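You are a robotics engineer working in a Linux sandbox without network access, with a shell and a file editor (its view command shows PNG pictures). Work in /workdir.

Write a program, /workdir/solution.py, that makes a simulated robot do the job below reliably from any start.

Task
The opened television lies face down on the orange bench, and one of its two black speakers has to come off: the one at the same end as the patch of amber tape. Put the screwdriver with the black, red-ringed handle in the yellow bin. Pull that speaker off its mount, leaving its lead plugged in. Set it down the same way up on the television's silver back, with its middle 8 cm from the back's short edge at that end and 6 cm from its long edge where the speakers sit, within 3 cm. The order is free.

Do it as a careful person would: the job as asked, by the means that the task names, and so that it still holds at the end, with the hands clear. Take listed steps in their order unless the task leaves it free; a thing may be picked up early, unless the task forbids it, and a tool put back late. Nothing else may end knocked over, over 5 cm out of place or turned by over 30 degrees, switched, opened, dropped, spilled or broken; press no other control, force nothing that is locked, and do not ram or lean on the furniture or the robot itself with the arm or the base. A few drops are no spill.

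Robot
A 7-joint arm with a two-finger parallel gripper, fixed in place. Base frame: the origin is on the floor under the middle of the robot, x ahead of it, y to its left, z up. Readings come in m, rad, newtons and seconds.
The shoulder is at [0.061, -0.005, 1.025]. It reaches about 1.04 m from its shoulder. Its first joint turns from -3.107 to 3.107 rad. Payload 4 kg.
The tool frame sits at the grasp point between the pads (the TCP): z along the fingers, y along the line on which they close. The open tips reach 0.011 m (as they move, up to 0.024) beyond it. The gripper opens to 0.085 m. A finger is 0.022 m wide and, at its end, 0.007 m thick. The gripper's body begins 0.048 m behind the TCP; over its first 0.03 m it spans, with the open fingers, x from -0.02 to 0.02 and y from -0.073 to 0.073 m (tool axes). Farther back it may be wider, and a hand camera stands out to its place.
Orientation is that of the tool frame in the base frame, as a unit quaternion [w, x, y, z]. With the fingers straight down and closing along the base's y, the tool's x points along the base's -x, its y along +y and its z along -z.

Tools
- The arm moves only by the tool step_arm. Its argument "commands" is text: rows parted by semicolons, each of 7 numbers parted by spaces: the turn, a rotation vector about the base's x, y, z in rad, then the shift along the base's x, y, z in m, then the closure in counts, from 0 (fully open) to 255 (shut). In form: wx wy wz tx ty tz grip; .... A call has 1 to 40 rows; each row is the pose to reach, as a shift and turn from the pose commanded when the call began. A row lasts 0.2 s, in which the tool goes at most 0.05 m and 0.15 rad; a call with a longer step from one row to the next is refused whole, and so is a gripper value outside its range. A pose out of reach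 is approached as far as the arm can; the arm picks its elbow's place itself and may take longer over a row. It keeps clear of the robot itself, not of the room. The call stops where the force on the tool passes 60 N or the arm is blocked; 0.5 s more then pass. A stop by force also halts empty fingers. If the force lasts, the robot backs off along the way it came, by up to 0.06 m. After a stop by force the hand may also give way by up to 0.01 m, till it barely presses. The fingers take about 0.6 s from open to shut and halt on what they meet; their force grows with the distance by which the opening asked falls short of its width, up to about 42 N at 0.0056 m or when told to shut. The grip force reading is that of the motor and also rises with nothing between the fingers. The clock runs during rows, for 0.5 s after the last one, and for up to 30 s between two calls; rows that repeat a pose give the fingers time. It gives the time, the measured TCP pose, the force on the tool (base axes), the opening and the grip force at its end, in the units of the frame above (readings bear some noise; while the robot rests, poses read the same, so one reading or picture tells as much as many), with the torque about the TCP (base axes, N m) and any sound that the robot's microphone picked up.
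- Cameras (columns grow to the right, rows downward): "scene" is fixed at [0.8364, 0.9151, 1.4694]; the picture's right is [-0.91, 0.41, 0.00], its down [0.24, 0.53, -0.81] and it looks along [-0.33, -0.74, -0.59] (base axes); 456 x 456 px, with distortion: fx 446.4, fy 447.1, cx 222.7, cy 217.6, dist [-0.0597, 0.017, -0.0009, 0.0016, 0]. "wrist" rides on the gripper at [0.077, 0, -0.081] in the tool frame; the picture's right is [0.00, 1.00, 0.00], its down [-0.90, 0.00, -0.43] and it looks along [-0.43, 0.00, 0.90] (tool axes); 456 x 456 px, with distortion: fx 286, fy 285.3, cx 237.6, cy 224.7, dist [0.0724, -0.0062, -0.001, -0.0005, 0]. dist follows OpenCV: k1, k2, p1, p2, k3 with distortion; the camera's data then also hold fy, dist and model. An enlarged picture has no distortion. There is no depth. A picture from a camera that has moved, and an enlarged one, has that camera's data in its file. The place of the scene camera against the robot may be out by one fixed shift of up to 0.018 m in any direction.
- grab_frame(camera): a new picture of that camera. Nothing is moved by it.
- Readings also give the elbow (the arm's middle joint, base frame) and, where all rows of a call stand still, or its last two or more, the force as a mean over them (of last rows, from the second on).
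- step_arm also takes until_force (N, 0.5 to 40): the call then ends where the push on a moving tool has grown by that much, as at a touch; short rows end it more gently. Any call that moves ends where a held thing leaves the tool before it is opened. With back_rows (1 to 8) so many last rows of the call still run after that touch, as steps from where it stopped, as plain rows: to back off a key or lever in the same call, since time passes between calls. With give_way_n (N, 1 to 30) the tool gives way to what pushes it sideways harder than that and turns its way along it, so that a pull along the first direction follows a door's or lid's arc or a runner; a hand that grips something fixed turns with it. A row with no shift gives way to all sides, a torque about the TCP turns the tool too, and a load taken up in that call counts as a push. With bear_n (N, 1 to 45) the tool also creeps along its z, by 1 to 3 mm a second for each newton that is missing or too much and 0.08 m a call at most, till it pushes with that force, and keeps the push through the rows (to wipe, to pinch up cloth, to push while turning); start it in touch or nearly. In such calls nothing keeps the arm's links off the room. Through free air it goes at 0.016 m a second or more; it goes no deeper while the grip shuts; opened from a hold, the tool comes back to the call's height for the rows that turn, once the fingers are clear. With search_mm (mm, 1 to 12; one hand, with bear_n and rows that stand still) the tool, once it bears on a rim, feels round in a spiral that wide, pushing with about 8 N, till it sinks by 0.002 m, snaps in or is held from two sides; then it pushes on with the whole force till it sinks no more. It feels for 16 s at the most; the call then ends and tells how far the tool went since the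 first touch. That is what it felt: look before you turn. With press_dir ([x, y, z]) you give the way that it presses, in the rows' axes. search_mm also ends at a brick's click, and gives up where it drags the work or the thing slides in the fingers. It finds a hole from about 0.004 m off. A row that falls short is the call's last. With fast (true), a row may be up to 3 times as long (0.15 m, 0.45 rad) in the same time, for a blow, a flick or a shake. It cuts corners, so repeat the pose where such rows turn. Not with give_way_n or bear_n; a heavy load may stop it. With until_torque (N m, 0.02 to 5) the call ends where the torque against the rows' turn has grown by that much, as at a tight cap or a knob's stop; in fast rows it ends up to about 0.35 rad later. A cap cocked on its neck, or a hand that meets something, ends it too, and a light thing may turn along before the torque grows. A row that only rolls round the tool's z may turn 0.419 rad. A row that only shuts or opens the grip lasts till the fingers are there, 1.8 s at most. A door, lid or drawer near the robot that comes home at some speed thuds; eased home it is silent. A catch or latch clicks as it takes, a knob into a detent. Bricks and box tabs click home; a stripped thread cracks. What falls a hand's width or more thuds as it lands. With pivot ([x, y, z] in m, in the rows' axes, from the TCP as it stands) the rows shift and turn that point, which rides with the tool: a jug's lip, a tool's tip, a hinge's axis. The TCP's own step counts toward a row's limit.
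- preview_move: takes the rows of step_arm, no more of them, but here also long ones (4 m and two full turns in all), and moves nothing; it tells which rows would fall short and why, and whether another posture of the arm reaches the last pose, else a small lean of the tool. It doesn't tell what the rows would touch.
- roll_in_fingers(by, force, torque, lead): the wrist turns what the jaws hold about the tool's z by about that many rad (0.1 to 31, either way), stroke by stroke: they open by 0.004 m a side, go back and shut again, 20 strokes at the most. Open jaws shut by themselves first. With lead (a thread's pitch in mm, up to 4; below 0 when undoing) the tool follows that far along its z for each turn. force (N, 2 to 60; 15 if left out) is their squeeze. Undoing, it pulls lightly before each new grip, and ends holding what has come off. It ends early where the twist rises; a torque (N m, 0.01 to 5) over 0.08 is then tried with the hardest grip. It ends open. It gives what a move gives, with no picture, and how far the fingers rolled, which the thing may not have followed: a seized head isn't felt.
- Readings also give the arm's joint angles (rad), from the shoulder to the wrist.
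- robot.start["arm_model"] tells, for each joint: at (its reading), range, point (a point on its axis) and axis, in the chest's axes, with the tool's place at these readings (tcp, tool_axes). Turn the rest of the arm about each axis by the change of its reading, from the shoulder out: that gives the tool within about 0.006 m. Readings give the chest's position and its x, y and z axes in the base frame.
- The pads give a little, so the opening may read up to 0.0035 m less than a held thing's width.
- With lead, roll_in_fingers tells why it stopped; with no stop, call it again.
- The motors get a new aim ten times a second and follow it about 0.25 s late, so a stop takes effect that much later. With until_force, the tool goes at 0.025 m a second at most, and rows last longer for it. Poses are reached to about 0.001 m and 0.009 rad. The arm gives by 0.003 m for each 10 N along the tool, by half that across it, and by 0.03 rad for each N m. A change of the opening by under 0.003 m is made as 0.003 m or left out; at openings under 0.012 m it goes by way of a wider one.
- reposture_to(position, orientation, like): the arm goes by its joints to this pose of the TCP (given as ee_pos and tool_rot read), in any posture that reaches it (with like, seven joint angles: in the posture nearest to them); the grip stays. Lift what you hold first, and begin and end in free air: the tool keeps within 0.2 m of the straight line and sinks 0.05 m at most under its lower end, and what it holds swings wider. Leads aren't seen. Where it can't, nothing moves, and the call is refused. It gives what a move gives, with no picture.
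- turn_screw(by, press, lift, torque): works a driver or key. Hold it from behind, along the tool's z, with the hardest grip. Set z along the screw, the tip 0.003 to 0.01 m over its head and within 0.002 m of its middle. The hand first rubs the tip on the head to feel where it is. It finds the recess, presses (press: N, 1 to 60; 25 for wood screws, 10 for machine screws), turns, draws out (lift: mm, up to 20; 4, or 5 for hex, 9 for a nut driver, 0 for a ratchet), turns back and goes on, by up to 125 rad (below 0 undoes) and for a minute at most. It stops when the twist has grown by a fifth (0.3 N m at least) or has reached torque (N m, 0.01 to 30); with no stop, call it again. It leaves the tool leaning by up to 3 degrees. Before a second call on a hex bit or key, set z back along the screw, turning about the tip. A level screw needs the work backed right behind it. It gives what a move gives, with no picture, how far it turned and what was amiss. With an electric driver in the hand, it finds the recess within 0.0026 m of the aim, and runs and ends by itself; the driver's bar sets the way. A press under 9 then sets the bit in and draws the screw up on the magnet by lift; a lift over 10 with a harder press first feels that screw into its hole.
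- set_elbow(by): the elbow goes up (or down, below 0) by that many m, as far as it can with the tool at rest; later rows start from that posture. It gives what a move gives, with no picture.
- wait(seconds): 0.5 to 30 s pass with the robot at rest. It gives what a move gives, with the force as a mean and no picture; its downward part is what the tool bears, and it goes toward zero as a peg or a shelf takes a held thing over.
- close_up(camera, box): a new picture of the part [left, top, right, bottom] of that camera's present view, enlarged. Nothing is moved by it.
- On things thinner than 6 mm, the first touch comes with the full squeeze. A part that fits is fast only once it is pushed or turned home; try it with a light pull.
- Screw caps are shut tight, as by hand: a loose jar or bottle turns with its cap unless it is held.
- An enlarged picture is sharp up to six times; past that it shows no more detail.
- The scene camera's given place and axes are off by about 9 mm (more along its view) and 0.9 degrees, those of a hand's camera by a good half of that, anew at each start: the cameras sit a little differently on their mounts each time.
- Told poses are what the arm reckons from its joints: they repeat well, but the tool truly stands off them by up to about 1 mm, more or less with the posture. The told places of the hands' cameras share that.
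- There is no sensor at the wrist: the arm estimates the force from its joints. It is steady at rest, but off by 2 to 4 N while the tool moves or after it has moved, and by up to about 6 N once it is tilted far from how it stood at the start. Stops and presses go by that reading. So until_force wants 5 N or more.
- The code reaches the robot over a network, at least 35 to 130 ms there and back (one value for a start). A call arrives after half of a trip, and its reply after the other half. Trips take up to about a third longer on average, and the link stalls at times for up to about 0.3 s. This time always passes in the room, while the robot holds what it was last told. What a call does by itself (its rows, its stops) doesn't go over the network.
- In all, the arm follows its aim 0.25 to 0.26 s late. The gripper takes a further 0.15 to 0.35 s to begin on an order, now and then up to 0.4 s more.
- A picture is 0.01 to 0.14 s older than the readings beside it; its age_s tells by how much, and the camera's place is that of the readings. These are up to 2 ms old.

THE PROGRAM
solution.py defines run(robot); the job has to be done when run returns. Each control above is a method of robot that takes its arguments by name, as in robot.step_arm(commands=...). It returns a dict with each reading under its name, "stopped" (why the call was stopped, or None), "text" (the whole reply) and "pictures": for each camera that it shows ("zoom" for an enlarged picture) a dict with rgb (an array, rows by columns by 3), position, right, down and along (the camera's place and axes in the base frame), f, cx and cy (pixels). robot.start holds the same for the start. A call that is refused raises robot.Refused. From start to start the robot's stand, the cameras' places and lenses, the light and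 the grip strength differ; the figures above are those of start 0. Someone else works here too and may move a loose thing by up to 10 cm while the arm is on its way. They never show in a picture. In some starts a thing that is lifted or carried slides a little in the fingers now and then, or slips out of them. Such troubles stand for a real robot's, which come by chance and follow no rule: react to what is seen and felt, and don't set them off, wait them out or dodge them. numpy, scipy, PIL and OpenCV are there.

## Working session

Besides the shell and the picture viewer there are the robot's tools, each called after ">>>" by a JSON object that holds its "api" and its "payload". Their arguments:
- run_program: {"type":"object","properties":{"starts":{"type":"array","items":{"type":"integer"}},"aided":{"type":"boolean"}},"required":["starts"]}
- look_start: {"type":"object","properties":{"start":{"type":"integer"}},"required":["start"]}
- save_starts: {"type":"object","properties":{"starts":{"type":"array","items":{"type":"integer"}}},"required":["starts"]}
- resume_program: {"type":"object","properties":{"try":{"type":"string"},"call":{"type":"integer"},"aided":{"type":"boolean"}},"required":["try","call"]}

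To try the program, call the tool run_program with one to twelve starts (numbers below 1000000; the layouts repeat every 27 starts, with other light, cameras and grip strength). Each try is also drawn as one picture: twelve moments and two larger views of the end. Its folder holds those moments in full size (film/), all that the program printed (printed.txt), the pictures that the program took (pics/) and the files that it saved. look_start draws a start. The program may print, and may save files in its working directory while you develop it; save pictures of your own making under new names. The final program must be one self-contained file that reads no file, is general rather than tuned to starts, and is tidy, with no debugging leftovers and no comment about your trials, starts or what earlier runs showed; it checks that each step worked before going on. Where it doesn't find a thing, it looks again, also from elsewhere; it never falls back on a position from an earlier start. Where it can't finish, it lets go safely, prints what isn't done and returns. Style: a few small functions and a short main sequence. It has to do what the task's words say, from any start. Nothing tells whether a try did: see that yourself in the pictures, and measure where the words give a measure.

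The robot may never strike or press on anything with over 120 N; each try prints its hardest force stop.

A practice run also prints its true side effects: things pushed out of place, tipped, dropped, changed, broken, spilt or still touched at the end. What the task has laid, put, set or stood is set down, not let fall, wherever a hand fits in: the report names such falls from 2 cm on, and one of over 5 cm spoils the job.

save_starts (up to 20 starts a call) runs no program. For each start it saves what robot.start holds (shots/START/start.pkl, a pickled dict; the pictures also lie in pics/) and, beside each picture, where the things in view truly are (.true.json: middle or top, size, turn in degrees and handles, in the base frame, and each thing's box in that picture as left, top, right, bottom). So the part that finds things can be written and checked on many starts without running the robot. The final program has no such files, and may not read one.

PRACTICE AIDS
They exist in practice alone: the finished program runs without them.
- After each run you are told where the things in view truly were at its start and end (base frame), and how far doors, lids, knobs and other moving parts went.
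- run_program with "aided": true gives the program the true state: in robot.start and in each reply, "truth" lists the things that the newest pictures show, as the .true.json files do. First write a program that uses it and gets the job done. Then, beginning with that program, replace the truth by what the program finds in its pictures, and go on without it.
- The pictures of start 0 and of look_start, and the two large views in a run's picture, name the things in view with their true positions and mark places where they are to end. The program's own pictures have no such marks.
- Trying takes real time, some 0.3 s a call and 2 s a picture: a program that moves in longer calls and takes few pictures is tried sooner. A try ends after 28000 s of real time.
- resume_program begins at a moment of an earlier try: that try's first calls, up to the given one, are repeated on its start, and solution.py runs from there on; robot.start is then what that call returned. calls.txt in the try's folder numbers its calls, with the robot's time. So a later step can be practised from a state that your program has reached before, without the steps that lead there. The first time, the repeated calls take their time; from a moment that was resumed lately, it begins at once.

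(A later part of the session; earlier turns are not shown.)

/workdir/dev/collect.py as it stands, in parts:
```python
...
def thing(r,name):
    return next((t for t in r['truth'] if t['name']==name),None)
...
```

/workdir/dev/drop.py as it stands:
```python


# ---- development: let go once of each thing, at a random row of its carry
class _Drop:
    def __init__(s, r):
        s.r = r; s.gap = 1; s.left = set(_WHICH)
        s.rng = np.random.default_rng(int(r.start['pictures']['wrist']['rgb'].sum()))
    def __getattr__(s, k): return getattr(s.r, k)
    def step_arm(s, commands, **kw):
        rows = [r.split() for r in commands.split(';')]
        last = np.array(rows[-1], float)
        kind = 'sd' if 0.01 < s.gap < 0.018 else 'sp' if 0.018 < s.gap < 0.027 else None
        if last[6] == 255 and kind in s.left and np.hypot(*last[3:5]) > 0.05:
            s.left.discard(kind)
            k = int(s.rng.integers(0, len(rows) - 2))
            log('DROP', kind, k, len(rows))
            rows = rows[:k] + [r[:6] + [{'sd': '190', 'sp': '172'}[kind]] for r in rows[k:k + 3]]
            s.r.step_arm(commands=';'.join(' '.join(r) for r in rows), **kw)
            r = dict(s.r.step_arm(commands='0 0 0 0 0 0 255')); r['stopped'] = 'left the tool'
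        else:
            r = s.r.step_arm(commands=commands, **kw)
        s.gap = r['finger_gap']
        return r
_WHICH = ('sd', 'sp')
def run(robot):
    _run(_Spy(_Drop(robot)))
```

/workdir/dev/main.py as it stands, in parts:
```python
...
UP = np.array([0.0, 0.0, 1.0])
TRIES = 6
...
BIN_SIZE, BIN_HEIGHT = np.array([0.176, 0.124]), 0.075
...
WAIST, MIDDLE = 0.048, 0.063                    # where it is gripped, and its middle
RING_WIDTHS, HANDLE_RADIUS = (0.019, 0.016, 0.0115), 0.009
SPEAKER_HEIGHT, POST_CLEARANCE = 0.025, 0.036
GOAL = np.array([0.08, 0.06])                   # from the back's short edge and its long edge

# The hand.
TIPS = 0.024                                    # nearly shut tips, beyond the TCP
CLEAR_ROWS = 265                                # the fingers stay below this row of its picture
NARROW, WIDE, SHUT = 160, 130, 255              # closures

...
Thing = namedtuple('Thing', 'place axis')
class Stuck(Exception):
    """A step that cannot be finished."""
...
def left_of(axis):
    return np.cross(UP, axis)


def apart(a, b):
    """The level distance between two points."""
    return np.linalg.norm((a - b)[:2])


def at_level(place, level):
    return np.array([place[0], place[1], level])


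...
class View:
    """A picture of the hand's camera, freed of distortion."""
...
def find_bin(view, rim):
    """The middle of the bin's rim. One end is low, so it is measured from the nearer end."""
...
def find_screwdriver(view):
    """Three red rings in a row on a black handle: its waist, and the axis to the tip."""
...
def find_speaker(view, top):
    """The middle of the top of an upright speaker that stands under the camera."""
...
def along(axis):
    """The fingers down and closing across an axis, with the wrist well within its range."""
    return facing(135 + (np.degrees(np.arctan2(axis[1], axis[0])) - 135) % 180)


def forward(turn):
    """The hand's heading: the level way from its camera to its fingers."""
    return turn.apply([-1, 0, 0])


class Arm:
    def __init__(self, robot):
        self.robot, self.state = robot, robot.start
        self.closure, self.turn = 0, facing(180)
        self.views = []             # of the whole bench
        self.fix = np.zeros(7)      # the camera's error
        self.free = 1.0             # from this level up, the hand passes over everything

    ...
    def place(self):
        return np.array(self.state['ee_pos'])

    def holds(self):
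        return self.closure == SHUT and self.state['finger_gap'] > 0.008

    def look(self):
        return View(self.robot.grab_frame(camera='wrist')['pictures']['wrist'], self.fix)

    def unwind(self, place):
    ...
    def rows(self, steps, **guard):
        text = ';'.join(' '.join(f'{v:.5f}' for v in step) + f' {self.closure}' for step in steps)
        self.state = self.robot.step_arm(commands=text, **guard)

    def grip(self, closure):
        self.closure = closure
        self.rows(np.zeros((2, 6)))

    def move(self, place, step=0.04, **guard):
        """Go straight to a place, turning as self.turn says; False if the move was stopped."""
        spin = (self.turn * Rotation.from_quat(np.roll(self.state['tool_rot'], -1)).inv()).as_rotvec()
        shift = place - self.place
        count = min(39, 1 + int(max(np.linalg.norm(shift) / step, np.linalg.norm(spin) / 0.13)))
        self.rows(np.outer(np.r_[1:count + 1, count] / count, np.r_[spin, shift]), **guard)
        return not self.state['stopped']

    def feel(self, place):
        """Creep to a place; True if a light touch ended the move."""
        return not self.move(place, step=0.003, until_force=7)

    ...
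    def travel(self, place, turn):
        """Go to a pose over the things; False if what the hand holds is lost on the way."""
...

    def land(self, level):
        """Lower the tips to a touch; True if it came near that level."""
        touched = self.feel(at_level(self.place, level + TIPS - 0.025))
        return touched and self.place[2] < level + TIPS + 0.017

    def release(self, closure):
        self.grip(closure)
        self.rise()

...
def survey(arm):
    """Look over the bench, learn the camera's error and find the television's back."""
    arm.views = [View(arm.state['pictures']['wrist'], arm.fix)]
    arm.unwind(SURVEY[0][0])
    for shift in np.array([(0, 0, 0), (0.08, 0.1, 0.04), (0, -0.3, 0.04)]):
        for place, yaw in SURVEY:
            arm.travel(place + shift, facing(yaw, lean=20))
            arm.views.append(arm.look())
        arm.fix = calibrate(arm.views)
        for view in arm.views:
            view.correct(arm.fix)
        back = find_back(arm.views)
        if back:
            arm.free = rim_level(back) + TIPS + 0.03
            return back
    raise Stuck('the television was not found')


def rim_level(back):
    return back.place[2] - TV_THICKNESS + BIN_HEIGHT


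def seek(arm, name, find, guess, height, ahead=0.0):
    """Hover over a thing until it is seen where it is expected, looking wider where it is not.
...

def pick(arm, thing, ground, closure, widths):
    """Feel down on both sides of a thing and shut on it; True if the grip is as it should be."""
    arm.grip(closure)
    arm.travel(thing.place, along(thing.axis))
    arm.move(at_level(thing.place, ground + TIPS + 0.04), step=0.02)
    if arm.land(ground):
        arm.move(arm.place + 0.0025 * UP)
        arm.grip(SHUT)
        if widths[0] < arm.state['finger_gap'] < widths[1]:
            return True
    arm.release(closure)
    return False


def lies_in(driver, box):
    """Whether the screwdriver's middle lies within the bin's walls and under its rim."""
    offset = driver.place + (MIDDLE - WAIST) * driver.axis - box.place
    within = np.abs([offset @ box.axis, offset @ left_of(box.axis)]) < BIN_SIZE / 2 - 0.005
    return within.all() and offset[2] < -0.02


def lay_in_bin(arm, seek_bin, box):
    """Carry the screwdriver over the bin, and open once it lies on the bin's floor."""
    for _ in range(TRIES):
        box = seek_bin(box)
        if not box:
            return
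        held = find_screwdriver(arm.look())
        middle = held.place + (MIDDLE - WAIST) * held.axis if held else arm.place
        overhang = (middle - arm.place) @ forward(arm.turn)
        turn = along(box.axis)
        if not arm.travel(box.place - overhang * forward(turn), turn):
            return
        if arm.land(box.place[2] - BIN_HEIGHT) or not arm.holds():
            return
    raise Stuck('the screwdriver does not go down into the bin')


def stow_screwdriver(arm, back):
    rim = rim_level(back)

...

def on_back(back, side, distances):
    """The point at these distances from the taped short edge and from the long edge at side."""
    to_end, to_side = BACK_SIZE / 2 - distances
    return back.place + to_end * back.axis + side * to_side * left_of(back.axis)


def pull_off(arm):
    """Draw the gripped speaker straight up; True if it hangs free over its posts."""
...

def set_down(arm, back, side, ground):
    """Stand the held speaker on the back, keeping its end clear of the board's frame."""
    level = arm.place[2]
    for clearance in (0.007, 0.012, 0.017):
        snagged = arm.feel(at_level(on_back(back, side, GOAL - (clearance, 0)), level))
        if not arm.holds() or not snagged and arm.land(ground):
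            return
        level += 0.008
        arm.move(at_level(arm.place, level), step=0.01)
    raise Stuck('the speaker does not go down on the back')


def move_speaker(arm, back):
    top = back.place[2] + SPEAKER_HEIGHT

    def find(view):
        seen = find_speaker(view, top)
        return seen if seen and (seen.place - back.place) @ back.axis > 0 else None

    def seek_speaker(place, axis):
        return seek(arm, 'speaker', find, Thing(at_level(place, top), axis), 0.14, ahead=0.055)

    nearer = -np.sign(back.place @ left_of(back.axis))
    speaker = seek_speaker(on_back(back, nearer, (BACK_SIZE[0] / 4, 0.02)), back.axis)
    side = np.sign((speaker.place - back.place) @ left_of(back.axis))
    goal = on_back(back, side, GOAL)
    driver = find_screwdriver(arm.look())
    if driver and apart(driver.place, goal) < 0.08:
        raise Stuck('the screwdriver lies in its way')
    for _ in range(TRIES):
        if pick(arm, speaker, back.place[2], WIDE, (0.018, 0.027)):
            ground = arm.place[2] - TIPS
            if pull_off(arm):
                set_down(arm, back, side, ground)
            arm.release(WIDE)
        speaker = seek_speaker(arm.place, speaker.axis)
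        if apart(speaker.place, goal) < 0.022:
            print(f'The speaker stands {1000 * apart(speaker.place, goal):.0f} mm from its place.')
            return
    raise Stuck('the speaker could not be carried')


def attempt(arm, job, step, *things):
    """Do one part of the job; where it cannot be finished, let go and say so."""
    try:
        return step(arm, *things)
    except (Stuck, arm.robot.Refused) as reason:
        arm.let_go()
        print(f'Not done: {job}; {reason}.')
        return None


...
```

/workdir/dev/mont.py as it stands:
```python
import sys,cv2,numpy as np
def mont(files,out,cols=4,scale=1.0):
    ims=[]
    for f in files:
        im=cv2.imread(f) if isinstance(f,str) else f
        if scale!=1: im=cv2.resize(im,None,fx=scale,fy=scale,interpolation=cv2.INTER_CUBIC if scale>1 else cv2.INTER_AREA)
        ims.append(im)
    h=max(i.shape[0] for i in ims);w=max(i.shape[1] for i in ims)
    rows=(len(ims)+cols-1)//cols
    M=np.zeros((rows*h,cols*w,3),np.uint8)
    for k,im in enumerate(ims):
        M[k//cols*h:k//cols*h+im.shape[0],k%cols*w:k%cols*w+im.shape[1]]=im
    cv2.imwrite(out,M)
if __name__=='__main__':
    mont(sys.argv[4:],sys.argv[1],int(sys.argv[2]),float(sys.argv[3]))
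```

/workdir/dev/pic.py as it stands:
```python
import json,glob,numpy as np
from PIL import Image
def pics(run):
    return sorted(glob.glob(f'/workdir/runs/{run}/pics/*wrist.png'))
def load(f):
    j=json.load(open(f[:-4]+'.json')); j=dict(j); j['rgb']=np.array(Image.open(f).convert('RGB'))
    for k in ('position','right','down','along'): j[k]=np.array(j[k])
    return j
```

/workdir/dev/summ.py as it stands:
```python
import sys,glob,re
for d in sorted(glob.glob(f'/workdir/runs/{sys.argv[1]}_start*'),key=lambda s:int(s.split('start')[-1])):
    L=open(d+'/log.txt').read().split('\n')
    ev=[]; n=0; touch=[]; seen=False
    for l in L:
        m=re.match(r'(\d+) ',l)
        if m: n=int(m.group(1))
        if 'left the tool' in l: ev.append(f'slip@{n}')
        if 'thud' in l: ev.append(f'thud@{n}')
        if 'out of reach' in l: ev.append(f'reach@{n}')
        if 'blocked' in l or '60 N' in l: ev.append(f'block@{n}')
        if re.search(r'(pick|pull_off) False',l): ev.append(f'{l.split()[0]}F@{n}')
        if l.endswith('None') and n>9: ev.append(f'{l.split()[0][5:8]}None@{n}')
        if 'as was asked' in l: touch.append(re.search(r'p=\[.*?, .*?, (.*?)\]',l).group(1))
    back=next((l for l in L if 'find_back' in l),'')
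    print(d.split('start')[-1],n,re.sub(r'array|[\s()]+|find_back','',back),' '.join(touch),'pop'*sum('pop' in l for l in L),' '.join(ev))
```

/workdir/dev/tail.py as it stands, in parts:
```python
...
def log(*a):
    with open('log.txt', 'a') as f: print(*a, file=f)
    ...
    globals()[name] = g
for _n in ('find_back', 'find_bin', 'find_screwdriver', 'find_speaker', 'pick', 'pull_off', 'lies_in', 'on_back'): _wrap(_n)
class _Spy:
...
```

>>> {"api": "run_program", "payload": {"starts": [41,42,43,44,45,48]}}

```text
start 41: the program ran to its end; ended at 172 s after 108 calls; force stops 0; side effects: none; picture: runs/013_start41/film.png
truly, at the start (base frame, m): black cross-head screwdriver middle [0.537, 0.136, 0.807], turned -150.0 degrees; salvage bin middle [0.57, -0.23, 0.817], turned 0.0 degrees; opened television middle [0.59, 0.353, 0.801], turned -85.0 degrees; right speaker middle [0.451, 0.207, 0.813], turned -85.0 degrees; tin lid middle [0.632, -0.097, 0.784], turned -90.0 degrees
truly, at the end (base frame, m): black cross-head screwdriver middle [0.571, -0.231, 0.79], turned -90.0 degrees; salvage bin middle [0.57, -0.23, 0.817], turned 0.0 degrees; opened television middle [0.59, 0.353, 0.801], turned -85.0 degrees; right speaker middle [0.502, 0.143, 0.812], turned -79.0 degrees; right speaker lead middle [0.496, 0.277, 0.809]; main board middle [0.561, 0.303, 0.812], turned 169.0 degrees; amber tape middle [0.694, 0.179, 0.8], its own corners [[0.678, 0.205, 0.8], [0.68, 0.152, 0.8], [0.71, 0.153, 0.8], [0.708, 0.206, 0.8]], 100% lying open; tin lid middle [0.632, -0.097, 0.784], turned -90.0 degrees; tape on the bracket middle [0.451, 0.342, 0.801], its own corners [[0.438, 0.381, 0.801], [0.445, 0.301, 0.801], [0.463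, 0.303, 0.801], [0.456, 0.383, 0.801]], 100% lying open; key and sensor board middle [0.419, 0.336, 0.795], turned -85.0 degrees; ribbon strand middle [0.662, 0.317, 0.803]; tape on the ribbon middle [0.67, 0.314, 0.801], its own corners [[0.691, 0.347, 0.799], [0.638, 0.293, 0.799], [0.649, 0.281, 0.799], [0.701, 0.336, 0.799]], 100% lying open; ribbon strand middle [0.663, 0.321, 0.802]; television bezel middle [0.583, 0.352, 0.789], turned -85.0 degrees; ribbon strand middle [0.664, 0.325, 0.803]; ribbon strand middle [0.666, 0.329, 0.802]
The screwdriver lies in the bin.
The speaker stands 7 mm from its place.

start 42: the program ran to its end; ended at 106 s after 60 calls; force stops 0; side effects: right speaker was let fall 3 cm into its place; picture: runs/013_start42/film.png
truly, at the start (base frame, m): black cross-head screwdriver middle [0.587, 0.136, 0.807], turned -150.0 degrees; salvage bin middle [0.62, -0.23, 0.817], turned 0.0 degrees; opened television middle [0.64, 0.353, 0.801], turned -85.0 degrees; right speaker middle [0.501, 0.207, 0.813], turned -85.0 degrees; key and sensor board middle [0.469, 0.336, 0.795], turned -85.0 degrees; tape on the bracket middle [0.5, 0.342, 0.801], its own corners [[0.488, 0.381, 0.801], [0.495, 0.301, 0.801], [0.513, 0.303, 0.801], [0.506, 0.383, 0.801]], 100% lying open; right speaker lead middle [0.527, 0.332, 0.803]; left speaker middle [0.477, 0.454, 0.813], turned -85.0 degrees; left speaker lead middle [0.514, 0.412, 0.806]; speaker lead plug middle [0.547, 0.385, 0.808], turned 170.0 degrees; key lead middle [0.538, 0.396, 0.802]; main board middle [0.611, 0.303, 0.812], turned 170.0 degrees; key lead plug middle [0.584, 0.388, 0.808], turned 169.0 degrees; backlight lead plug middle [0.605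, 0.39, 0.808], turned 170.0 degrees; tape over the leads middle [0.595, 0.42, 0.8], its own corners [[0.56, 0.404, 0.799], [0.634, 0.42, 0.799], [0.631, 0.436, 0.799], [0.556, 0.42, 0.799]], 100% lying open; television bezel middle [0.633, 0.352, 0.789], turned -85.0 degrees
truly, at the end (base frame, m): black cross-head screwdriver middle [0.619, -0.232, 0.79], turned -90.0 degrees; salvage bin middle [0.62, -0.23, 0.817], turned 0.0 degrees; opened television middle [0.639, 0.353, 0.801], turned -85.0 degrees; right speaker middle [0.537, 0.15, 0.812], turned -83.0 degrees; right speaker lead middle [0.54, 0.284, 0.81]; main board middle [0.609, 0.303, 0.812], turned 171.0 degrees; amber tape middle [0.742, 0.178, 0.8], its own corners [[0.727, 0.204, 0.799], [0.728, 0.151, 0.8], [0.758, 0.152, 0.8], [0.757, 0.205, 0.8]], 100% lying open; tin lid middle [0.682, -0.097, 0.784], turned -90.0 degrees; tape on the bracket middle [0.5, 0.342, 0.801], its own corners [[0.487, 0.381, 0.801], [0.494, 0.301, 0.801], [0.512, 0.303, 0.801], [0.505, 0.383, 0.801]], 100% lying open; key and sensor board middle [0.468, 0.336, 0.794], turned -85.0 degrees; ribbon strand middle [0.711, 0.317, 0.802]; tape on the ribbon middle [0.719, 0.313, 0.801], its own corners [[0.74, 0.346, 0.799], [0.687, 0.292, 0.799], [0.698, 0.281, 0.799], [0.75, 0.335, 0.799]], 100% lying open; television bezel middle [0.632, 0.352, 0.789], turned -85.0 degrees; ribbon strand middle [0.712, 0.321, 0.802]; ribbon strand middle [0.713, 0.325, 0.803]; ribbon strand middle [0.715, 0.329, 0.802]
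The screwdriver lies in the bin.
The speaker stands 9 mm from its place.

start 43: the program ran to its end; ended at 80 s after 44 calls; force stops 0; side effects: screwdriver was dropped, not set down; black cross-head screwdriver was let fall 13 cm into its place; right speaker was let fall 4 cm into its place; picture: runs/013_start43/film.png
truly, at the start (base frame, m): black cross-head screwdriver middle [0.487, 0.186, 0.807], turned -150.0 degrees; salvage bin middle [0.52, -0.18, 0.817], turned 0.0 degrees; opened television middle [0.54, 0.403, 0.801], turned -85.0 degrees; right speaker middle [0.401, 0.257, 0.813], turned -85.0 degrees; tin lid middle [0.582, -0.047, 0.784], turned -90.0 degrees
truly, at the end (base frame, m): black cross-head screwdriver middle [0.498, -0.192, 0.79], turned -69.0 degrees; salvage bin middle [0.52, -0.18, 0.817], turned 0.0 degrees; opened television middle [0.54, 0.403, 0.801], turned -85.0 degrees; right speaker middle [0.439, 0.202, 0.812], turned -84.0 degrees; right speaker lead middle [0.441, 0.335, 0.81]; main board middle [0.511, 0.353, 0.812], turned 169.0 degrees; amber tape middle [0.644, 0.229, 0.8], its own corners [[0.628, 0.255, 0.8], [0.63, 0.202, 0.8], [0.66, 0.203, 0.8], [0.658, 0.256, 0.8]], 100% lying open; spare screw middle [0.589, -0.038, 0.786], turned -15.0 degrees; tin lid middle [0.582, -0.047, 0.784], turned -90.0 degrees; spare screw middle [0.595, -0.047, 0.786], turned 25.0 degrees; tape on the bracket middle [0.4, 0.392, 0.801], its own corners [[0.388, 0.431, 0.801], [0.395, 0.351, 0.801], [0.413, 0.353, 0.801], [0.406, 0.433, 0.801]], 100% lying open; key and sensor board middle [0.369, 0.386, 0.795], turned -85.0 degrees; ribbon strand middle [0.612, 0.367, 0.803]; television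 bezel middle [0.533, 0.402, 0.789], turned -85.0 degrees; tape on the ribbon middle [0.62, 0.364, 0.801], its own corners [[0.641, 0.397, 0.799], [0.588, 0.343, 0.799], [0.599, 0.331, 0.799], [0.651, 0.386, 0.799]], 100% lying open; ribbon strand middle [0.613, 0.371, 0.802]
The screwdriver lies in the bin.
The speaker stands 7 mm from its place.

start 44: the program ran to its end; ended at 111 s after 66 calls; force stops 0; side effects: right speaker was let fall 4 cm into its place; picture: runs/013_start44/film.png
truly, at the start (base frame, m): black cross-head screwdriver middle [0.537, 0.186, 0.807], turned -150.0 degrees; salvage bin middle [0.57, -0.18, 0.817], turned 0.0 degrees; opened television middle [0.59, 0.403, 0.801], turned -85.0 degrees; right speaker middle [0.451, 0.257, 0.813], turned -85.0 degrees; tin lid middle [0.632, -0.047, 0.784], turned -90.0 degrees
truly, at the end (base frame, m): black cross-head screwdriver middle [0.619, -0.207, 0.79], turned -89.0 degrees; salvage bin middle [0.62, -0.206, 0.817], turned 1.0 degrees; opened television middle [0.59, 0.403, 0.801], turned -85.0 degrees; right speaker middle [0.491, 0.202, 0.812], turned -85.0 degrees; right speaker lead middle [0.492, 0.335, 0.81]; main board middle [0.56, 0.353, 0.812], turned 170.0 degrees; amber tape middle [0.693, 0.229, 0.8], its own corners [[0.678, 0.255, 0.8], [0.679, 0.202, 0.8], [0.709, 0.203, 0.8], [0.708, 0.256, 0.8]], 100% lying open; tin lid middle [0.632, -0.047, 0.784], turned -90.0 degrees; tape on the bracket middle [0.45, 0.392, 0.801], its own corners [[0.437, 0.431, 0.801], [0.445, 0.351, 0.801], [0.463, 0.353, 0.801], [0.455, 0.433, 0.801]], 100% lying open; key and sensor board middle [0.418, 0.386, 0.795], turned -85.0 degrees; ribbon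 strand middle [0.662, 0.367, 0.802]; tape on the ribbon middle [0.67, 0.364, 0.801], its own corners [[0.69, 0.397, 0.799], [0.638, 0.343, 0.799], [0.649, 0.331, 0.799], [0.701, 0.386, 0.799]], 100% lying open; television bezel middle [0.583, 0.402, 0.789], turned -85.0 degrees; ribbon strand middle [0.663, 0.371, 0.802]; ribbon strand middle [0.664, 0.375, 0.803]; ribbon strand middle [0.665, 0.379, 0.802]
The screwdriver lies in the bin.
The speaker stands 8 mm from its place.

start 45: the program ran to its end; ended at 228 s after 132 calls; force stops 0; side effects: scrap bin was pushed out of place; picture: runs/013_start45/film.png
truly, at the start (base frame, m): black cross-head screwdriver middle [0.487, 0.136, 0.807], turned -150.0 degrees; salvage bin middle [0.52, -0.23, 0.817], turned 0.0 degrees; opened television middle [0.54, 0.353, 0.801], turned -85.0 degrees; right speaker middle [0.401, 0.207, 0.813], turned -85.0 degrees; right speaker lead middle [0.427, 0.332, 0.803]; tape on the bracket middle [0.4, 0.342, 0.801], its own corners [[0.388, 0.381, 0.801], [0.395, 0.301, 0.801], [0.413, 0.303, 0.801], [0.406, 0.383, 0.801]], 100% lying open; key and sensor board middle [0.369, 0.336, 0.795], turned -85.0 degrees; main board middle [0.511, 0.303, 0.812], turned 170.0 degrees; speaker lead plug middle [0.447, 0.385, 0.808], turned 170.0 degrees; left speaker lead middle [0.414, 0.412, 0.806]; key lead middle [0.438, 0.396, 0.802]; key lead plug middle [0.484, 0.388, 0.808], turned 169.0 degrees; left speaker middle [0.377, 0.454, 0.813], turned -85.0 degrees; backlight lead plug middle [0.505, 0.39, 0.808], turned 170.0 degrees; tape over the leads middle [0.495, 0.42, 0.8], its own corners [[0.46, 0.404, 0.799], [0.534, 0.42, 0.799], [0.531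, 0.436, 0.799], [0.456, 0.42, 0.799]], 100% lying open; television bezel middle [0.533, 0.352, 0.789], turned -85.0 degrees
truly, at the end (base frame, m): black cross-head screwdriver middle [0.689, 0.113, 0.807], turned -91.0 degrees; salvage bin middle [0.791, 0.153, 0.834], turned 88.0 degrees; opened television middle [0.54, 0.353, 0.801], turned -85.0 degrees; right speaker middle [0.449, 0.143, 0.812], turned -76.0 degrees; right speaker lead middle [0.446, 0.279, 0.809]; main board middle [0.51, 0.303, 0.812], turned 171.0 degrees; amber tape middle [0.643, 0.179, 0.8], its own corners [[0.627, 0.205, 0.799], [0.629, 0.152, 0.799], [0.659, 0.153, 0.8], [0.657, 0.206, 0.8]], 100% lying open; spare screw middle [0.572, -0.105, 0.786], turned -6.0 degrees; tin lid middle [0.582, -0.097, 0.784], turned -90.0 degrees; ribbon strand middle [0.612, 0.317, 0.802]; tape on the ribbon middle [0.62, 0.314, 0.801], its own corners [[0.64, 0.347, 0.799], [0.588, 0.293, 0.799], [0.599, 0.281, 0.799], [0.651, 0.336, 0.799]], 100% lying open; ribbon strand middle [0.613, 0.321, 0.802]; television bezel middle [0.532, 0.352, 0.789], turned -85.0 degrees; ribbon strand middle [0.614, 0.325, 0.803]; ribbon strand middle [0.615, 0.329, 0.803]; ribbon strand middle [0.616, 0.333, 0.802]
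truly, parts that move: source board cover turns from 0 (shut) to 130 (open) degrees: -0 at the start, -0 to -0 on the way, -0 at the end
Not done: putting the screwdriver in the bin; the bin was not found.
The speaker stands 8 mm from its place.

start 48: the program ran to its end; ended at 131 s after 76 calls; force stops 0; side effects: none; picture: runs/013_start48/film.png
truly, at the start (base frame, m): black cross-head screwdriver middle [0.487, 0.186, 0.807], turned -150.0 degrees; salvage bin middle [0.52, -0.18, 0.817], turned 0.0 degrees; opened television middle [0.54, 0.403, 0.801], turned -85.0 degrees; right speaker middle [0.401, 0.257, 0.813], turned -85.0 degrees; key and sensor board middle [0.369, 0.386, 0.795], turned -85.0 degrees; tape on the bracket middle [0.4, 0.392, 0.801], its own corners [[0.388, 0.431, 0.801], [0.395, 0.351, 0.801], [0.413, 0.353, 0.801], [0.406, 0.433, 0.801]], 100% lying open; right speaker lead middle [0.427, 0.382, 0.803]; speaker lead plug middle [0.447, 0.435, 0.808], turned 170.0 degrees; main board middle [0.511, 0.353, 0.812], turned 170.0 degrees; left speaker lead middle [0.414, 0.462, 0.806]; key lead middle [0.438, 0.446, 0.802]; left speaker middle [0.377, 0.504, 0.813], turned -85.0 degrees; key lead plug middle [0.484, 0.438, 0.808], turned 169.0 degrees; backlight lead plug middle [0.505, 0.44, 0.808], turned 170.0 degrees; tape over the leads middle [0.495, 0.47, 0.8], its own corners [[0.46, 0.454, 0.799], [0.534, 0.47, 0.799], [0.531, 0.486, 0.799], [0.456, 0.47, 0.799]], 100% lying open; television bezel middle [0.533, 0.402, 0.789], turned -85.0 degrees
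truly, at the end (base frame, m): black cross-head screwdriver middle [0.519, -0.182, 0.79], turned -90.0 degrees; salvage bin middle [0.52, -0.184, 0.817], turned 0.0 degrees; opened television middle [0.538, 0.402, 0.801], turned -85.0 degrees; right speaker middle [0.45, 0.193, 0.812], turned -81.0 degrees; right speaker lead middle [0.444, 0.327, 0.809]; main board middle [0.509, 0.353, 0.812], turned 168.0 degrees; amber tape middle [0.641, 0.228, 0.8], its own corners [[0.625, 0.254, 0.799], [0.627, 0.201, 0.8], [0.657, 0.201, 0.8], [0.655, 0.255, 0.8]], 100% lying open; tin lid middle [0.582, -0.047, 0.784], turned -90.0 degrees; tape on the bracket middle [0.399, 0.392, 0.801], its own corners [[0.386, 0.431, 0.801], [0.394, 0.351, 0.801], [0.412, 0.353, 0.801], [0.404, 0.433, 0.801]], 100% lying open; ribbon strand middle [0.61, 0.366, 0.803]; tape on the ribbon middle [0.618, 0.363, 0.801], its own corners [[0.639, 0.396, 0.799], [0.586, 0.342, 0.799], [0.597, 0.331, 0.799], [0.65, 0.385, 0.8]], 100% lying open; ribbon strand middle [0.611, 0.37, 0.802]; television bezel middle [0.531, 0.401, 0.789], turned -85.0 degrees; ribbon strand middle [0.613, 0.374, 0.803]; ribbon strand middle [0.614, 0.379, 0.803]; ribbon strand middle [0.615, 0.383, 0.802]
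The screwdriver lies in the bin.
The speaker stands 5 mm from its place.
```

```bash
cd /workdir && python3 dev/summ.py 013 | cut -c1-330; grep DROP runs/013*/log.txt
```

```text
41 106 [0.59,0.3511,0.798],-84.5 0.8217 0.8025 0.8074 0.8225 0.8391 0.8391 0.8393 0.8391 0.8389 0.8405 pop scrNone@47 pickF@66 pickF@74 pickF@82 pickF@90
42 58 [0.6332,0.3498,0.808],-84.6 0.8222 0.8034 0.8077 0.8225 pop scrNone@45
43 42 [0.5348,0.4026,0.802],-84.4 0.8222 0.8232 pop scrNone@29
44 64 [0.587,0.4023,0.8],-84.5 0.8226 0.8032 0.8084 0.8228 pop scrNone@51
45 130 [0.5374,0.3505,0.804],-84.6 0.8221 0.8066 0.8333 0.8234 0.8391 0.842 pop binNone@35 binNone@37 binNone@39 binNone@41 binNone@43 binNone@45 binNone@47 binNone@49 reach@50 binNone@51 binNone@53 binNone@55 reach@56 binNone@57 binNone@59 reach@60 binNone@61 binNone@63 binNone@65 binNone@67 binNone@69 reach@70 binNone@71 binNo
48 74 [0.5379,0.4013,0.8],-84.4 0.8226 0.8031 0.8082 0.823 0.834 0.8353 pop scrNone@47
runs/013_start41/log.txt:DROP sd 4 11
runs/013_start41/log.txt:DROP sp 10 29
runs/013_start42/log.txt:DROP sd 1 11
runs/013_start42/log.txt:DROP sp 23 28
runs/013_start43/log.txt:DROP sd 8 11
runs/013_start43/log.txt:DROP sp 22 28
runs/013_start44/log.txt:DROP sd 4 11
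runs/013_start44/log.txt:DROP sp 22 28
runs/013_start45/log.txt:DROP sd 5 11
runs/013_start45/log.txt:DROP sp 4 28
runs/013_start48/log.txt:DROP sd 7 11
runs/013_start48/log.txt:DROP sp 13 29
```

```bash
cd /workdir && f(){ awk -v a=$2 -v b=$3 '{ if ($1 ~ /^[0-9]+$/) n=$1; if (n>=a && n<=b) print }' runs/$1/log.txt | grep -v look | sed -E 's/ q7=[-0-9.]+//; s/array//; s/\[.mean force.*//; s/t=[0-9.]+ //' | cut -c1-105; }; f 013_start45 19 35; echo; f 013_start44 19 38; python3 dev/mont.py dev/m0.png 4 0.9 $(ls runs/013_start45/pics/*wrist.png | sed -n 7,10p) $(ls runs/013_start44/pics/*wrist.png | sed -n 7,10p)
```

```text
19 p=[0.5138, -0.1566, 0.9396] F=[-0.1, 0.6, 0.3] gap=0.0  
20 p=[0.5138, -0.1565, 0.9396] F=[0.0, 0.7, 0.3] gap=0.032  
21 p=[0.5179, -0.2315, 0.946] F=[0.5, 2.0, -1.1] gap=0.032  
   find_bin (([ 0.5192, -0.2325,  0.861 ]), 89.9)
23 p=[0.5142, -0.1559, 0.9152] F=[0.3, -1.1, -1.0] gap=0.032  
   find_screwdriver (([ 0.4918, -0.1346,  0.7917]), -178.7)
25 p=[0.4916, -0.1347, 0.9146] F=[0.7, -0.2, 1.8] gap=0.032  
   find_screwdriver (([ 0.4884, -0.1351,  0.7871]), -178.2)
   lies_in False
27 p=[0.4917, -0.1348, 0.9146] F=[0.7, -0.1, 1.8] gap=0.032  
28 p=[0.4884, -0.1348, 0.9159] F=[1.4, 0.3, 1.0] gap=0.032  
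29 p=[0.4885, -0.1352, 0.8414] F=[-0.7, -0.2, 1.8] gap=0.032  
30 p=[0.488, -0.1353, 0.8066] F=[-0.2, -0.9, 2.0] gap=0.032 UF ["stopped in row 14: the force on the tool
31 p=[0.4884, -0.1359, 0.8089] F=[-0.6, -0.5, 0.6] gap=0.032  
32 p=[0.4883, -0.1359, 0.8089] F=[-0.3, -0.2, 0.8] gap=0.0173  
   pick True
33 p=[0.4883, -0.1354, 0.9145] F=[0.4, -0.5, -1.9] gap=0.0173  
34 p=[0.5193, -0.2329, 0.946] F=[-0.6, -0.6, -2.8] gap=0.0173  
   find_bin None

19 p=[0.5619, -0.0672, 0.9327] F=[0.0, 0.1, -0.5] gap=0.0  
20 p=[0.5619, -0.0672, 0.9327] F=[0.0, 0.2, -0.5] gap=0.032  
21 p=[0.5664, -0.1792, 0.9422] F=[-1.0, -0.3, 0.1] gap=0.032  
   find_bin (([ 0.5689, -0.1797,  0.857 ]), 89.9)
23 p=[0.5625, -0.0672, 0.9104] F=[-0.3, -1.4, 0.0] gap=0.032  
   find_screwdriver (([ 0.5501, -0.0139,  0.7881]), -112.5)
25 p=[0.5494, -0.013, 0.9112] F=[-0.7, -1.6, 0.7] gap=0.032  
   find_screwdriver (([ 0.5495, -0.0158,  0.7849]), -112.9)
   lies_in False
27 p=[0.5494, -0.0133, 0.9111] F=[-0.7, -1.6, 0.8] gap=0.032  
28 p=[0.5497, -0.0157, 0.9114] F=[0.1, -0.5, 0.9] gap=0.032  
29 p=[0.5497, -0.0157, 0.8398] F=[-0.1, 0.5, 0.4] gap=0.032  
30 p=[0.55, -0.0162, 0.8032] F=[-0.5, -0.1, 0.0] gap=0.032 UF ["stopped in row 15: the force on the tool 
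31 p=[0.5501, -0.0162, 0.8058] F=[0.2, 0.1, -1.2] gap=0.032  
32 p=[0.5502, -0.0163, 0.8059] F=[-0.2, -0.4, -0.4] gap=0.0136  
   pick True
33 p=[0.5494, -0.0165, 0.9104] F=[-0.6, -0.9, -0.2] gap=0.0136  
34 p=[0.5691, -0.1796, 0.9427] F=[-0.8, -0.7, 0.6] gap=0.0136  
   find_bin (([ 0.6186, -0.2026,  0.857 ]), 91.0)
36 p=[0.6192, -0.2022, 0.9417] F=[-0.8, -0.5, -0.5] gap=0.0136  
   find_bin (([ 0.6193, -0.2052,  0.857 ]), 91.1)
   find_screwdriver (([ 0.6212, -0.2008,  0.9256]), -86.5)
```

View /workdir/dev/m0.png

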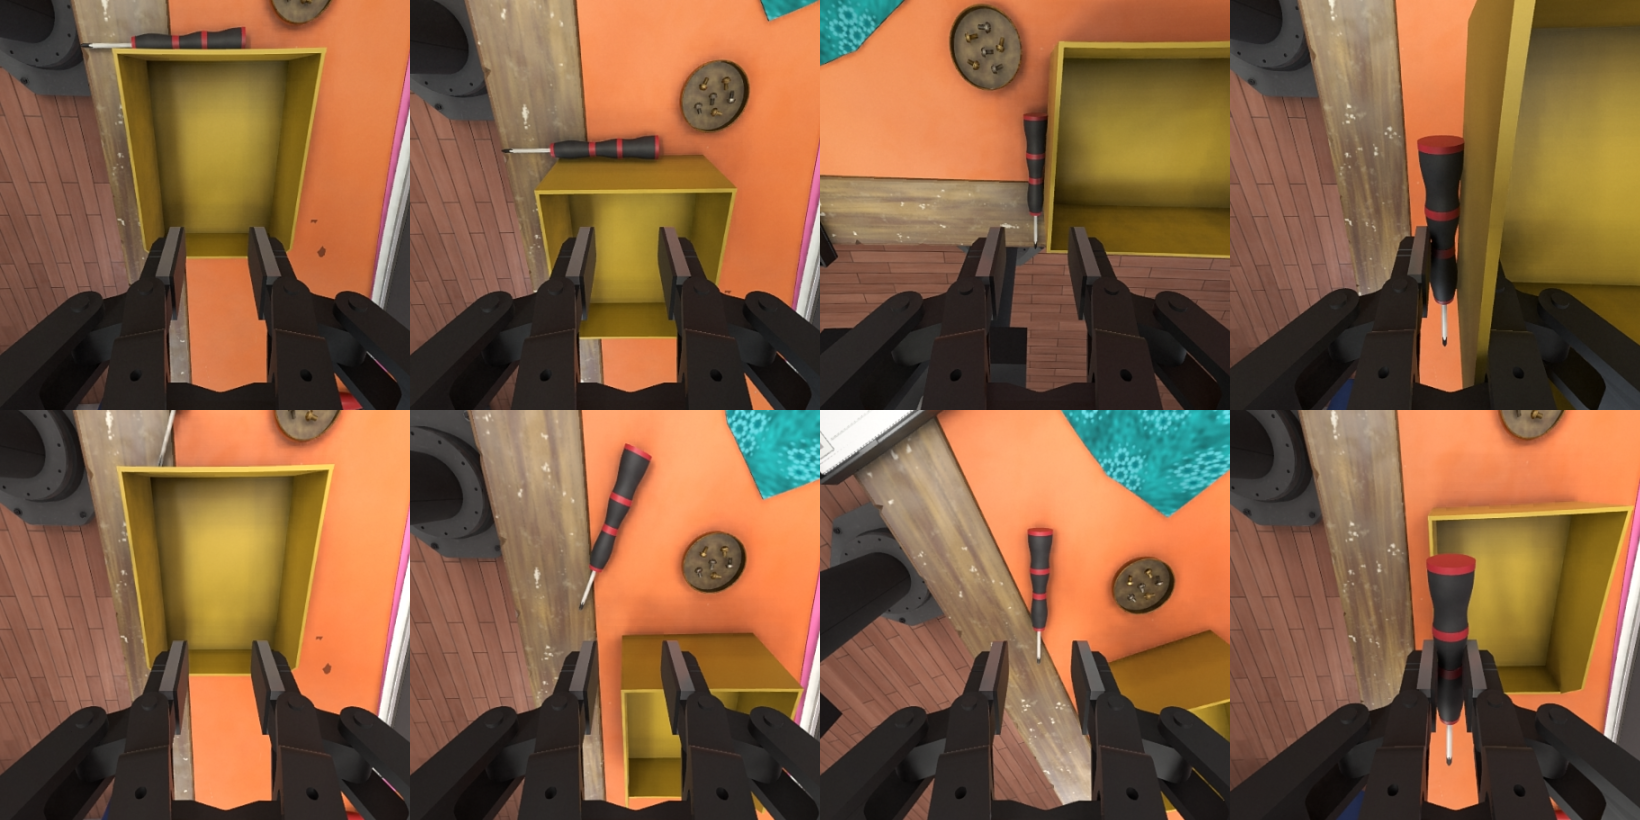

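```bash
cd /workdir && f(){ awk -v a=$2 -v b=$3 '{ if ($1 ~ /^[0-9]+$/) n=$1; if (n>=a && n<=b) print }' runs/$1/log.txt | grep -E "UF|find_sp|pick|pull|gap=0.0(0|1|2)" | sed -E 's/ q7=[-0-9.]+//; s/array//; s/\[.mean force.*//; s/t=[0-9.]+ //;s/stopped in row.*//' | cut -c1-85; }; f 013_start41 56 67;  f 013_start41 91 110; echo; f 013_start48 57 80; python3 - <<'E'
import sys,glob; sys.path.insert(0,'dev')
import pic,cv2,numpy as np
ims=[]
for r,i in (('013_start41',-6),('013_start41',-2),('013_start45',-2),('013_start48',-2)):
    ims.append(cv2.resize(cv2.imread(pic.pics(r)[i])[10:230,150:330],None,fx=2.3,fy=2.3,interpolation=cv2.INTER_CUBIC))
cv2.imwrite('dev/m0.png',np.hstack(ims))
E
```

```text
56 p=[0.4747, 0.1773, 0.8609] F=[0.4, -1.1, -1.8] gap=0.0 UF 
   find_speaker (([0.4782, 0.1809, 0.823 ]), -78.5)
64 p=[0.4785, 0.1812, 0.8391] F=[-0.6, -1.0, 1.1] gap=0.0417 UF ["
   pick False
   find_speaker (([0.4791, 0.1821, 0.823 ]), -79.0)
96 p=[0.4797, 0.182, 0.8389] F=[-0.3, 0.0, 1.5] gap=0.0417 UF ["
98 p=[0.479, 0.1817, 0.8412] F=[0.3, -0.1, -0.5] gap=0.0228  
   pick True
99 p=[0.4792, 0.1824, 0.8571] F=[-0.3, 0.0, -1.9] gap=0.0228 UF 
100 p=[0.4792, 0.1817, 0.8775] F=[-0.7, -0.7, -1.3] gap=0.0224 UF 
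   pull_off True
101 p=[0.5014, 0.1414, 0.8775] F=[1.2, 1.5, -2.0] gap=0.0224 UF 
102 p=[0.5011, 0.1416, 0.8405] F=[0.4, -2.1, -0.4] gap=0.0224 UF ["
   find_speaker (([0.5006, 0.1418, 0.823 ]), -79.0)

   find_speaker (([0.4311, 0.2237, 0.825 ]), -81.5)
64 p=[0.4317, 0.2232, 0.834] F=[1.5, 1.0, 1.2] gap=0.0416 UF ["
66 p=[0.4312, 0.2228, 0.8359] F=[-0.5, 0.0, 1.0] gap=0.0224  
   pick True
67 p=[0.4311, 0.2231, 0.8523] F=[-0.7, 0.0, -1.3] gap=0.0224 UF 
68 p=[0.4312, 0.2225, 0.8723] F=[-0.7, -0.5, -1.2] gap=0.0224 UF 
   pull_off True
69 p=[0.4494, 0.1917, 0.8716] F=[0.4, 0.7, -0.8] gap=0.0224 UF 
70 p=[0.45, 0.1928, 0.8353] F=[0.5, 0.8, 1.3] gap=0.0224 UF ["
   find_speaker (([0.4489, 0.194 , 0.825 ]), -81.0)
```

View /workdir/dev/m0.png

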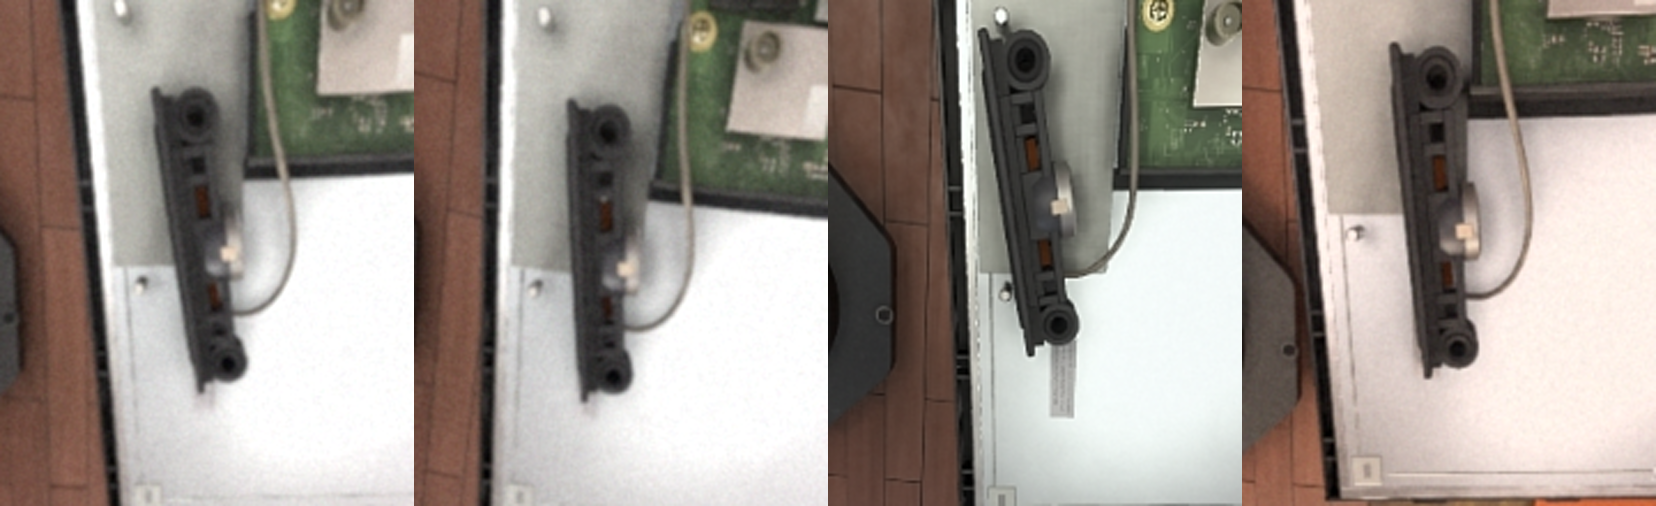

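```bash
cd /workdir && python3 - <<'E'
s=open('dev/main.py').read()
def rep(a,b):
    global s
    assert s.count(a)==1,a
    s=s.replace(a,b)
rep("""GOAL = np.array([0.08, 0.06])                   # from the back's short edge and its long edge
""","""MOUNT = np.array([0.139, 0.017])                # from the back's short edge and its long edge
GOAL = np.array([0.08, 0.06])
""")
rep("""CLEAR_ROWS = 265                                # the fingers stay below this row of its picture
""","""KNUCKLES = 0.052                                # half its width at the height of the bin's rim
CLEAR_ROWS = 265                                # the fingers stay below this row of its picture
""")
rep("""        self.views = []             # of the whole bench
""","""        self.views = []             # all since the last survey began
""")
rep("""        return View(self.robot.grab_frame(camera='wrist')['pictures']['wrist'], self.fix)
""","""        self.views.append(View(self.robot.grab_frame(camera='wrist')['pictures']['wrist'], self.fix))
        return self.views[-1]
""")
rep("""    arm.views = [View(arm.state['pictures']['wrist'], arm.fix)]
""","""    arm.views.clear()
    arm.look()
""")
rep("            arm.views.append(arm.look())\n","            arm.look()\n")
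a=s.index('    def land('); b=s.index('    def release(')
s=s[:a]+'''    def land(self, level):
        """Lower what the hand holds to a touch; True if it came to rest near that level."""
        touched = self.feel(at_level(self.place, level + TIPS - 0.025))
        return touched and self.holds() and self.place[2] < level + TIPS + 0.017

'''+s[b:]
a=s.index('def pick('); b=s.index('def on_back(')
s=s[:a]+'''def pick(arm, thing, ground, closure, widths):
    """Feel down on both sides of a thing and shut on it; True if the grip is as it should be."""
    arm.grip(closure)
    arm.travel(thing.place, along(thing.axis))
    arm.move(at_level(thing.place, ground + TIPS + 0.04), step=0.02)
    if arm.feel(at_level(thing.place, ground + TIPS - 0.025)):
        arm.move(arm.place + 0.002 * UP)
        arm.grip(SHUT)
        if widths[0] < arm.state['finger_gap'] < widths[1]:
            return True
    arm.release(closure)
    return False


def middle_of(driver):
    return driver.place + (MIDDLE - WAIST) * driver.axis


def beyond_walls(box, points):
    """How far points lie outside the bin, along it and across it; below 0 is within."""
    return np.abs((points - box.place) @ np.c_[box.axis, left_of(box.axis)]) - BIN_SIZE / 2


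def hand_at(driver):
    """Points across the hand's width where it would grip the screwdriver."""
    return driver.place + np.outer(np.linspace(-KNUCKLES, KNUCKLES, 9), left_of(driver.axis))


def shift_bin(arm, box, driver, distance):
    """Pinch the wall that the screwdriver lies against, and slide the bin away from it."""
    nearest = beyond_walls(box, driver.place).argmax()
    outward = (box.axis, left_of(box.axis))[nearest]
    outward = outward * np.sign((driver.place - box.place) @ outward)
    wall = box.place + outward * BIN_SIZE[nearest] / 2
    arm.grip(NARROW)
    arm.travel(wall, along(left_of(outward)))
    if not arm.feel(wall - 0.005 * UP):
        arm.grip(SHUT)
        arm.feel(arm.place - distance * outward)
    arm.release(NARROW)


def lay_in_bin(arm, seek_bin, box):
    """Carry the screwdriver into the bin; True once it rests on the floor, False if it is lost."""
    for _ in range(TRIES):
        box = seek_bin(box)
        if not box:
            return False
        held = find_screwdriver(arm.views[-1])
        overhang = (middle_of(held) - arm.place) @ forward(arm.turn) if held else 0
        turn = along(box.axis)
        if arm.travel(box.place - overhang * forward(turn), turn) and arm.land(box.place[2] - BIN_HEIGHT):
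            return True
        if not arm.holds():
            return False
    raise Stuck('the screwdriver does not go down into the bin')


def stow_screwdriver(arm, back):
    rim = rim_level(back)

    def seek_bin(guess):
        return seek(arm, 'bin', lambda view: find_bin(view, rim), guess, 0.085)

    box = next(filter(None, (find_bin(view, rim) for view in arm.views[1:])), None) or seek_bin(back)
    driver, laid = next(filter(None, map(find_screwdriver, arm.views[1:])), back), False
    for _ in range(TRIES):
        if apart(driver.place, box.place) < 0.25:
            box = seek_bin(box)
        driver = seek(arm, 'screwdriver', find_screwdriver, driver, 0.1)
        inside = beyond_walls(box, middle_of(driver)).max() < 0 and driver.place[2] < rim - 0.02
        room = beyond_walls(box, hand_at(driver)).max(1)
        if inside and (laid or room.max() > 0.008):
            print('The screwdriver lies in the bin.')
            return
        if not inside and room.min() < -0.015:
            shift_bin(arm, box, driver, min(0.035, -room.min()))
        elif pick(arm, driver, driver.place[2] - HANDLE_RADIUS, NARROW, (0.010, 0.021)):
            laid = lay_in_bin(arm, seek_bin, box)
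            driver = Thing(at_level(arm.place, driver.place[2]), forward(arm.turn))
            arm.release(NARROW)
    raise Stuck('it could not be carried there')


'''+s[b:]
a=s.index('def set_down('); b=s.index('def attempt(')
s=s[:a]+'''def set_down(arm, back, side, ground):
    """Stand the held speaker clear of the board's frame; False if it is lost on the way."""
    level = arm.place[2]
    for clearance in (0.007, 0.012, 0.017):
        stopped = arm.feel(at_level(on_back(back, side, GOAL - (clearance, 0)), level))
        if not stopped and arm.land(ground):
            return True
        if not arm.holds():
            return False
        level += 0.008
        arm.move(at_level(arm.place, level), step=0.01)
    raise Stuck('it does not go down on the back')


def seek_speaker(arm, back, place, axis):
    """The speaker at the taped end, looked for round a place."""
    top = back.place[2] + SPEAKER_HEIGHT

    def find(view):
        seen = find_speaker(view, top)
        return seen if seen and (seen.place - back.place) @ back.axis > 0 else None

    return seek(arm, 'speaker', find, Thing(at_level(place, top), axis), 0.14, ahead=0.055)


def move_speaker(arm, back):
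    mounts = [on_back(back, side, MOUNT) for side in (-1, 1)]
    speaker = seek_speaker(arm, back, min(mounts, key=np.linalg.norm), back.axis)
    driver = find_screwdriver(arm.views[-1])
    if min(apart(speaker.place, mount) for mount in mounts) > 0.015:
        back = survey(arm)                                      # the television has been moved
    side = np.sign((speaker.place - back.place) @ left_of(back.axis))
    goal = on_back(back, side, GOAL)
    if driver and apart(driver.place, goal) < 0.08:
        raise Stuck('the screwdriver lies in its way')
    for _ in range(TRIES):
        stood = False
        if pick(arm, speaker, back.place[2], WIDE, (0.018, 0.027)):
            ground = arm.place[2] - TIPS
            stood = pull_off(arm) and set_down(arm, back, side, ground)
            arm.release(WIDE)
        speaker = seek_speaker(arm, back, arm.place, speaker.axis)
        if stood and apart(speaker.place, goal) < 0.022:
            print(f'The speaker stands {1000 * apart(speaker.place, goal):.0f} mm from its place.')
            return
    raise Stuck('it could not be carried to its place')


'''+s[b:]
open('dev/main.py','w').write(s)
t=open('dev/tail.py').read().replace("'lies_in', 'on_back'","'shift_bin', 'lay_in_bin', 'set_down'")
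open('dev/tail.py','w').write(t)
d=open('dev/drop.py').read()
d=d.replace("            log('DROP'","            if kind == 'sp': k = k % 3\n            log('DROP'").replace("for r in rows[k:k + 3]]","for r in (rows[k:k + 3] if kind == 'sd' else [rows[k]] * 3)]")
open('dev/drop.py','w').write(d)
E
cat dev/main.py dev/tail.py dev/drop.py > solution.py; python3 -m pyflakes dev/main.py 2>&1 | head; wc -l dev/main.py
```

```text
python3.13: No module named pyflakes
563 dev/main.py
```

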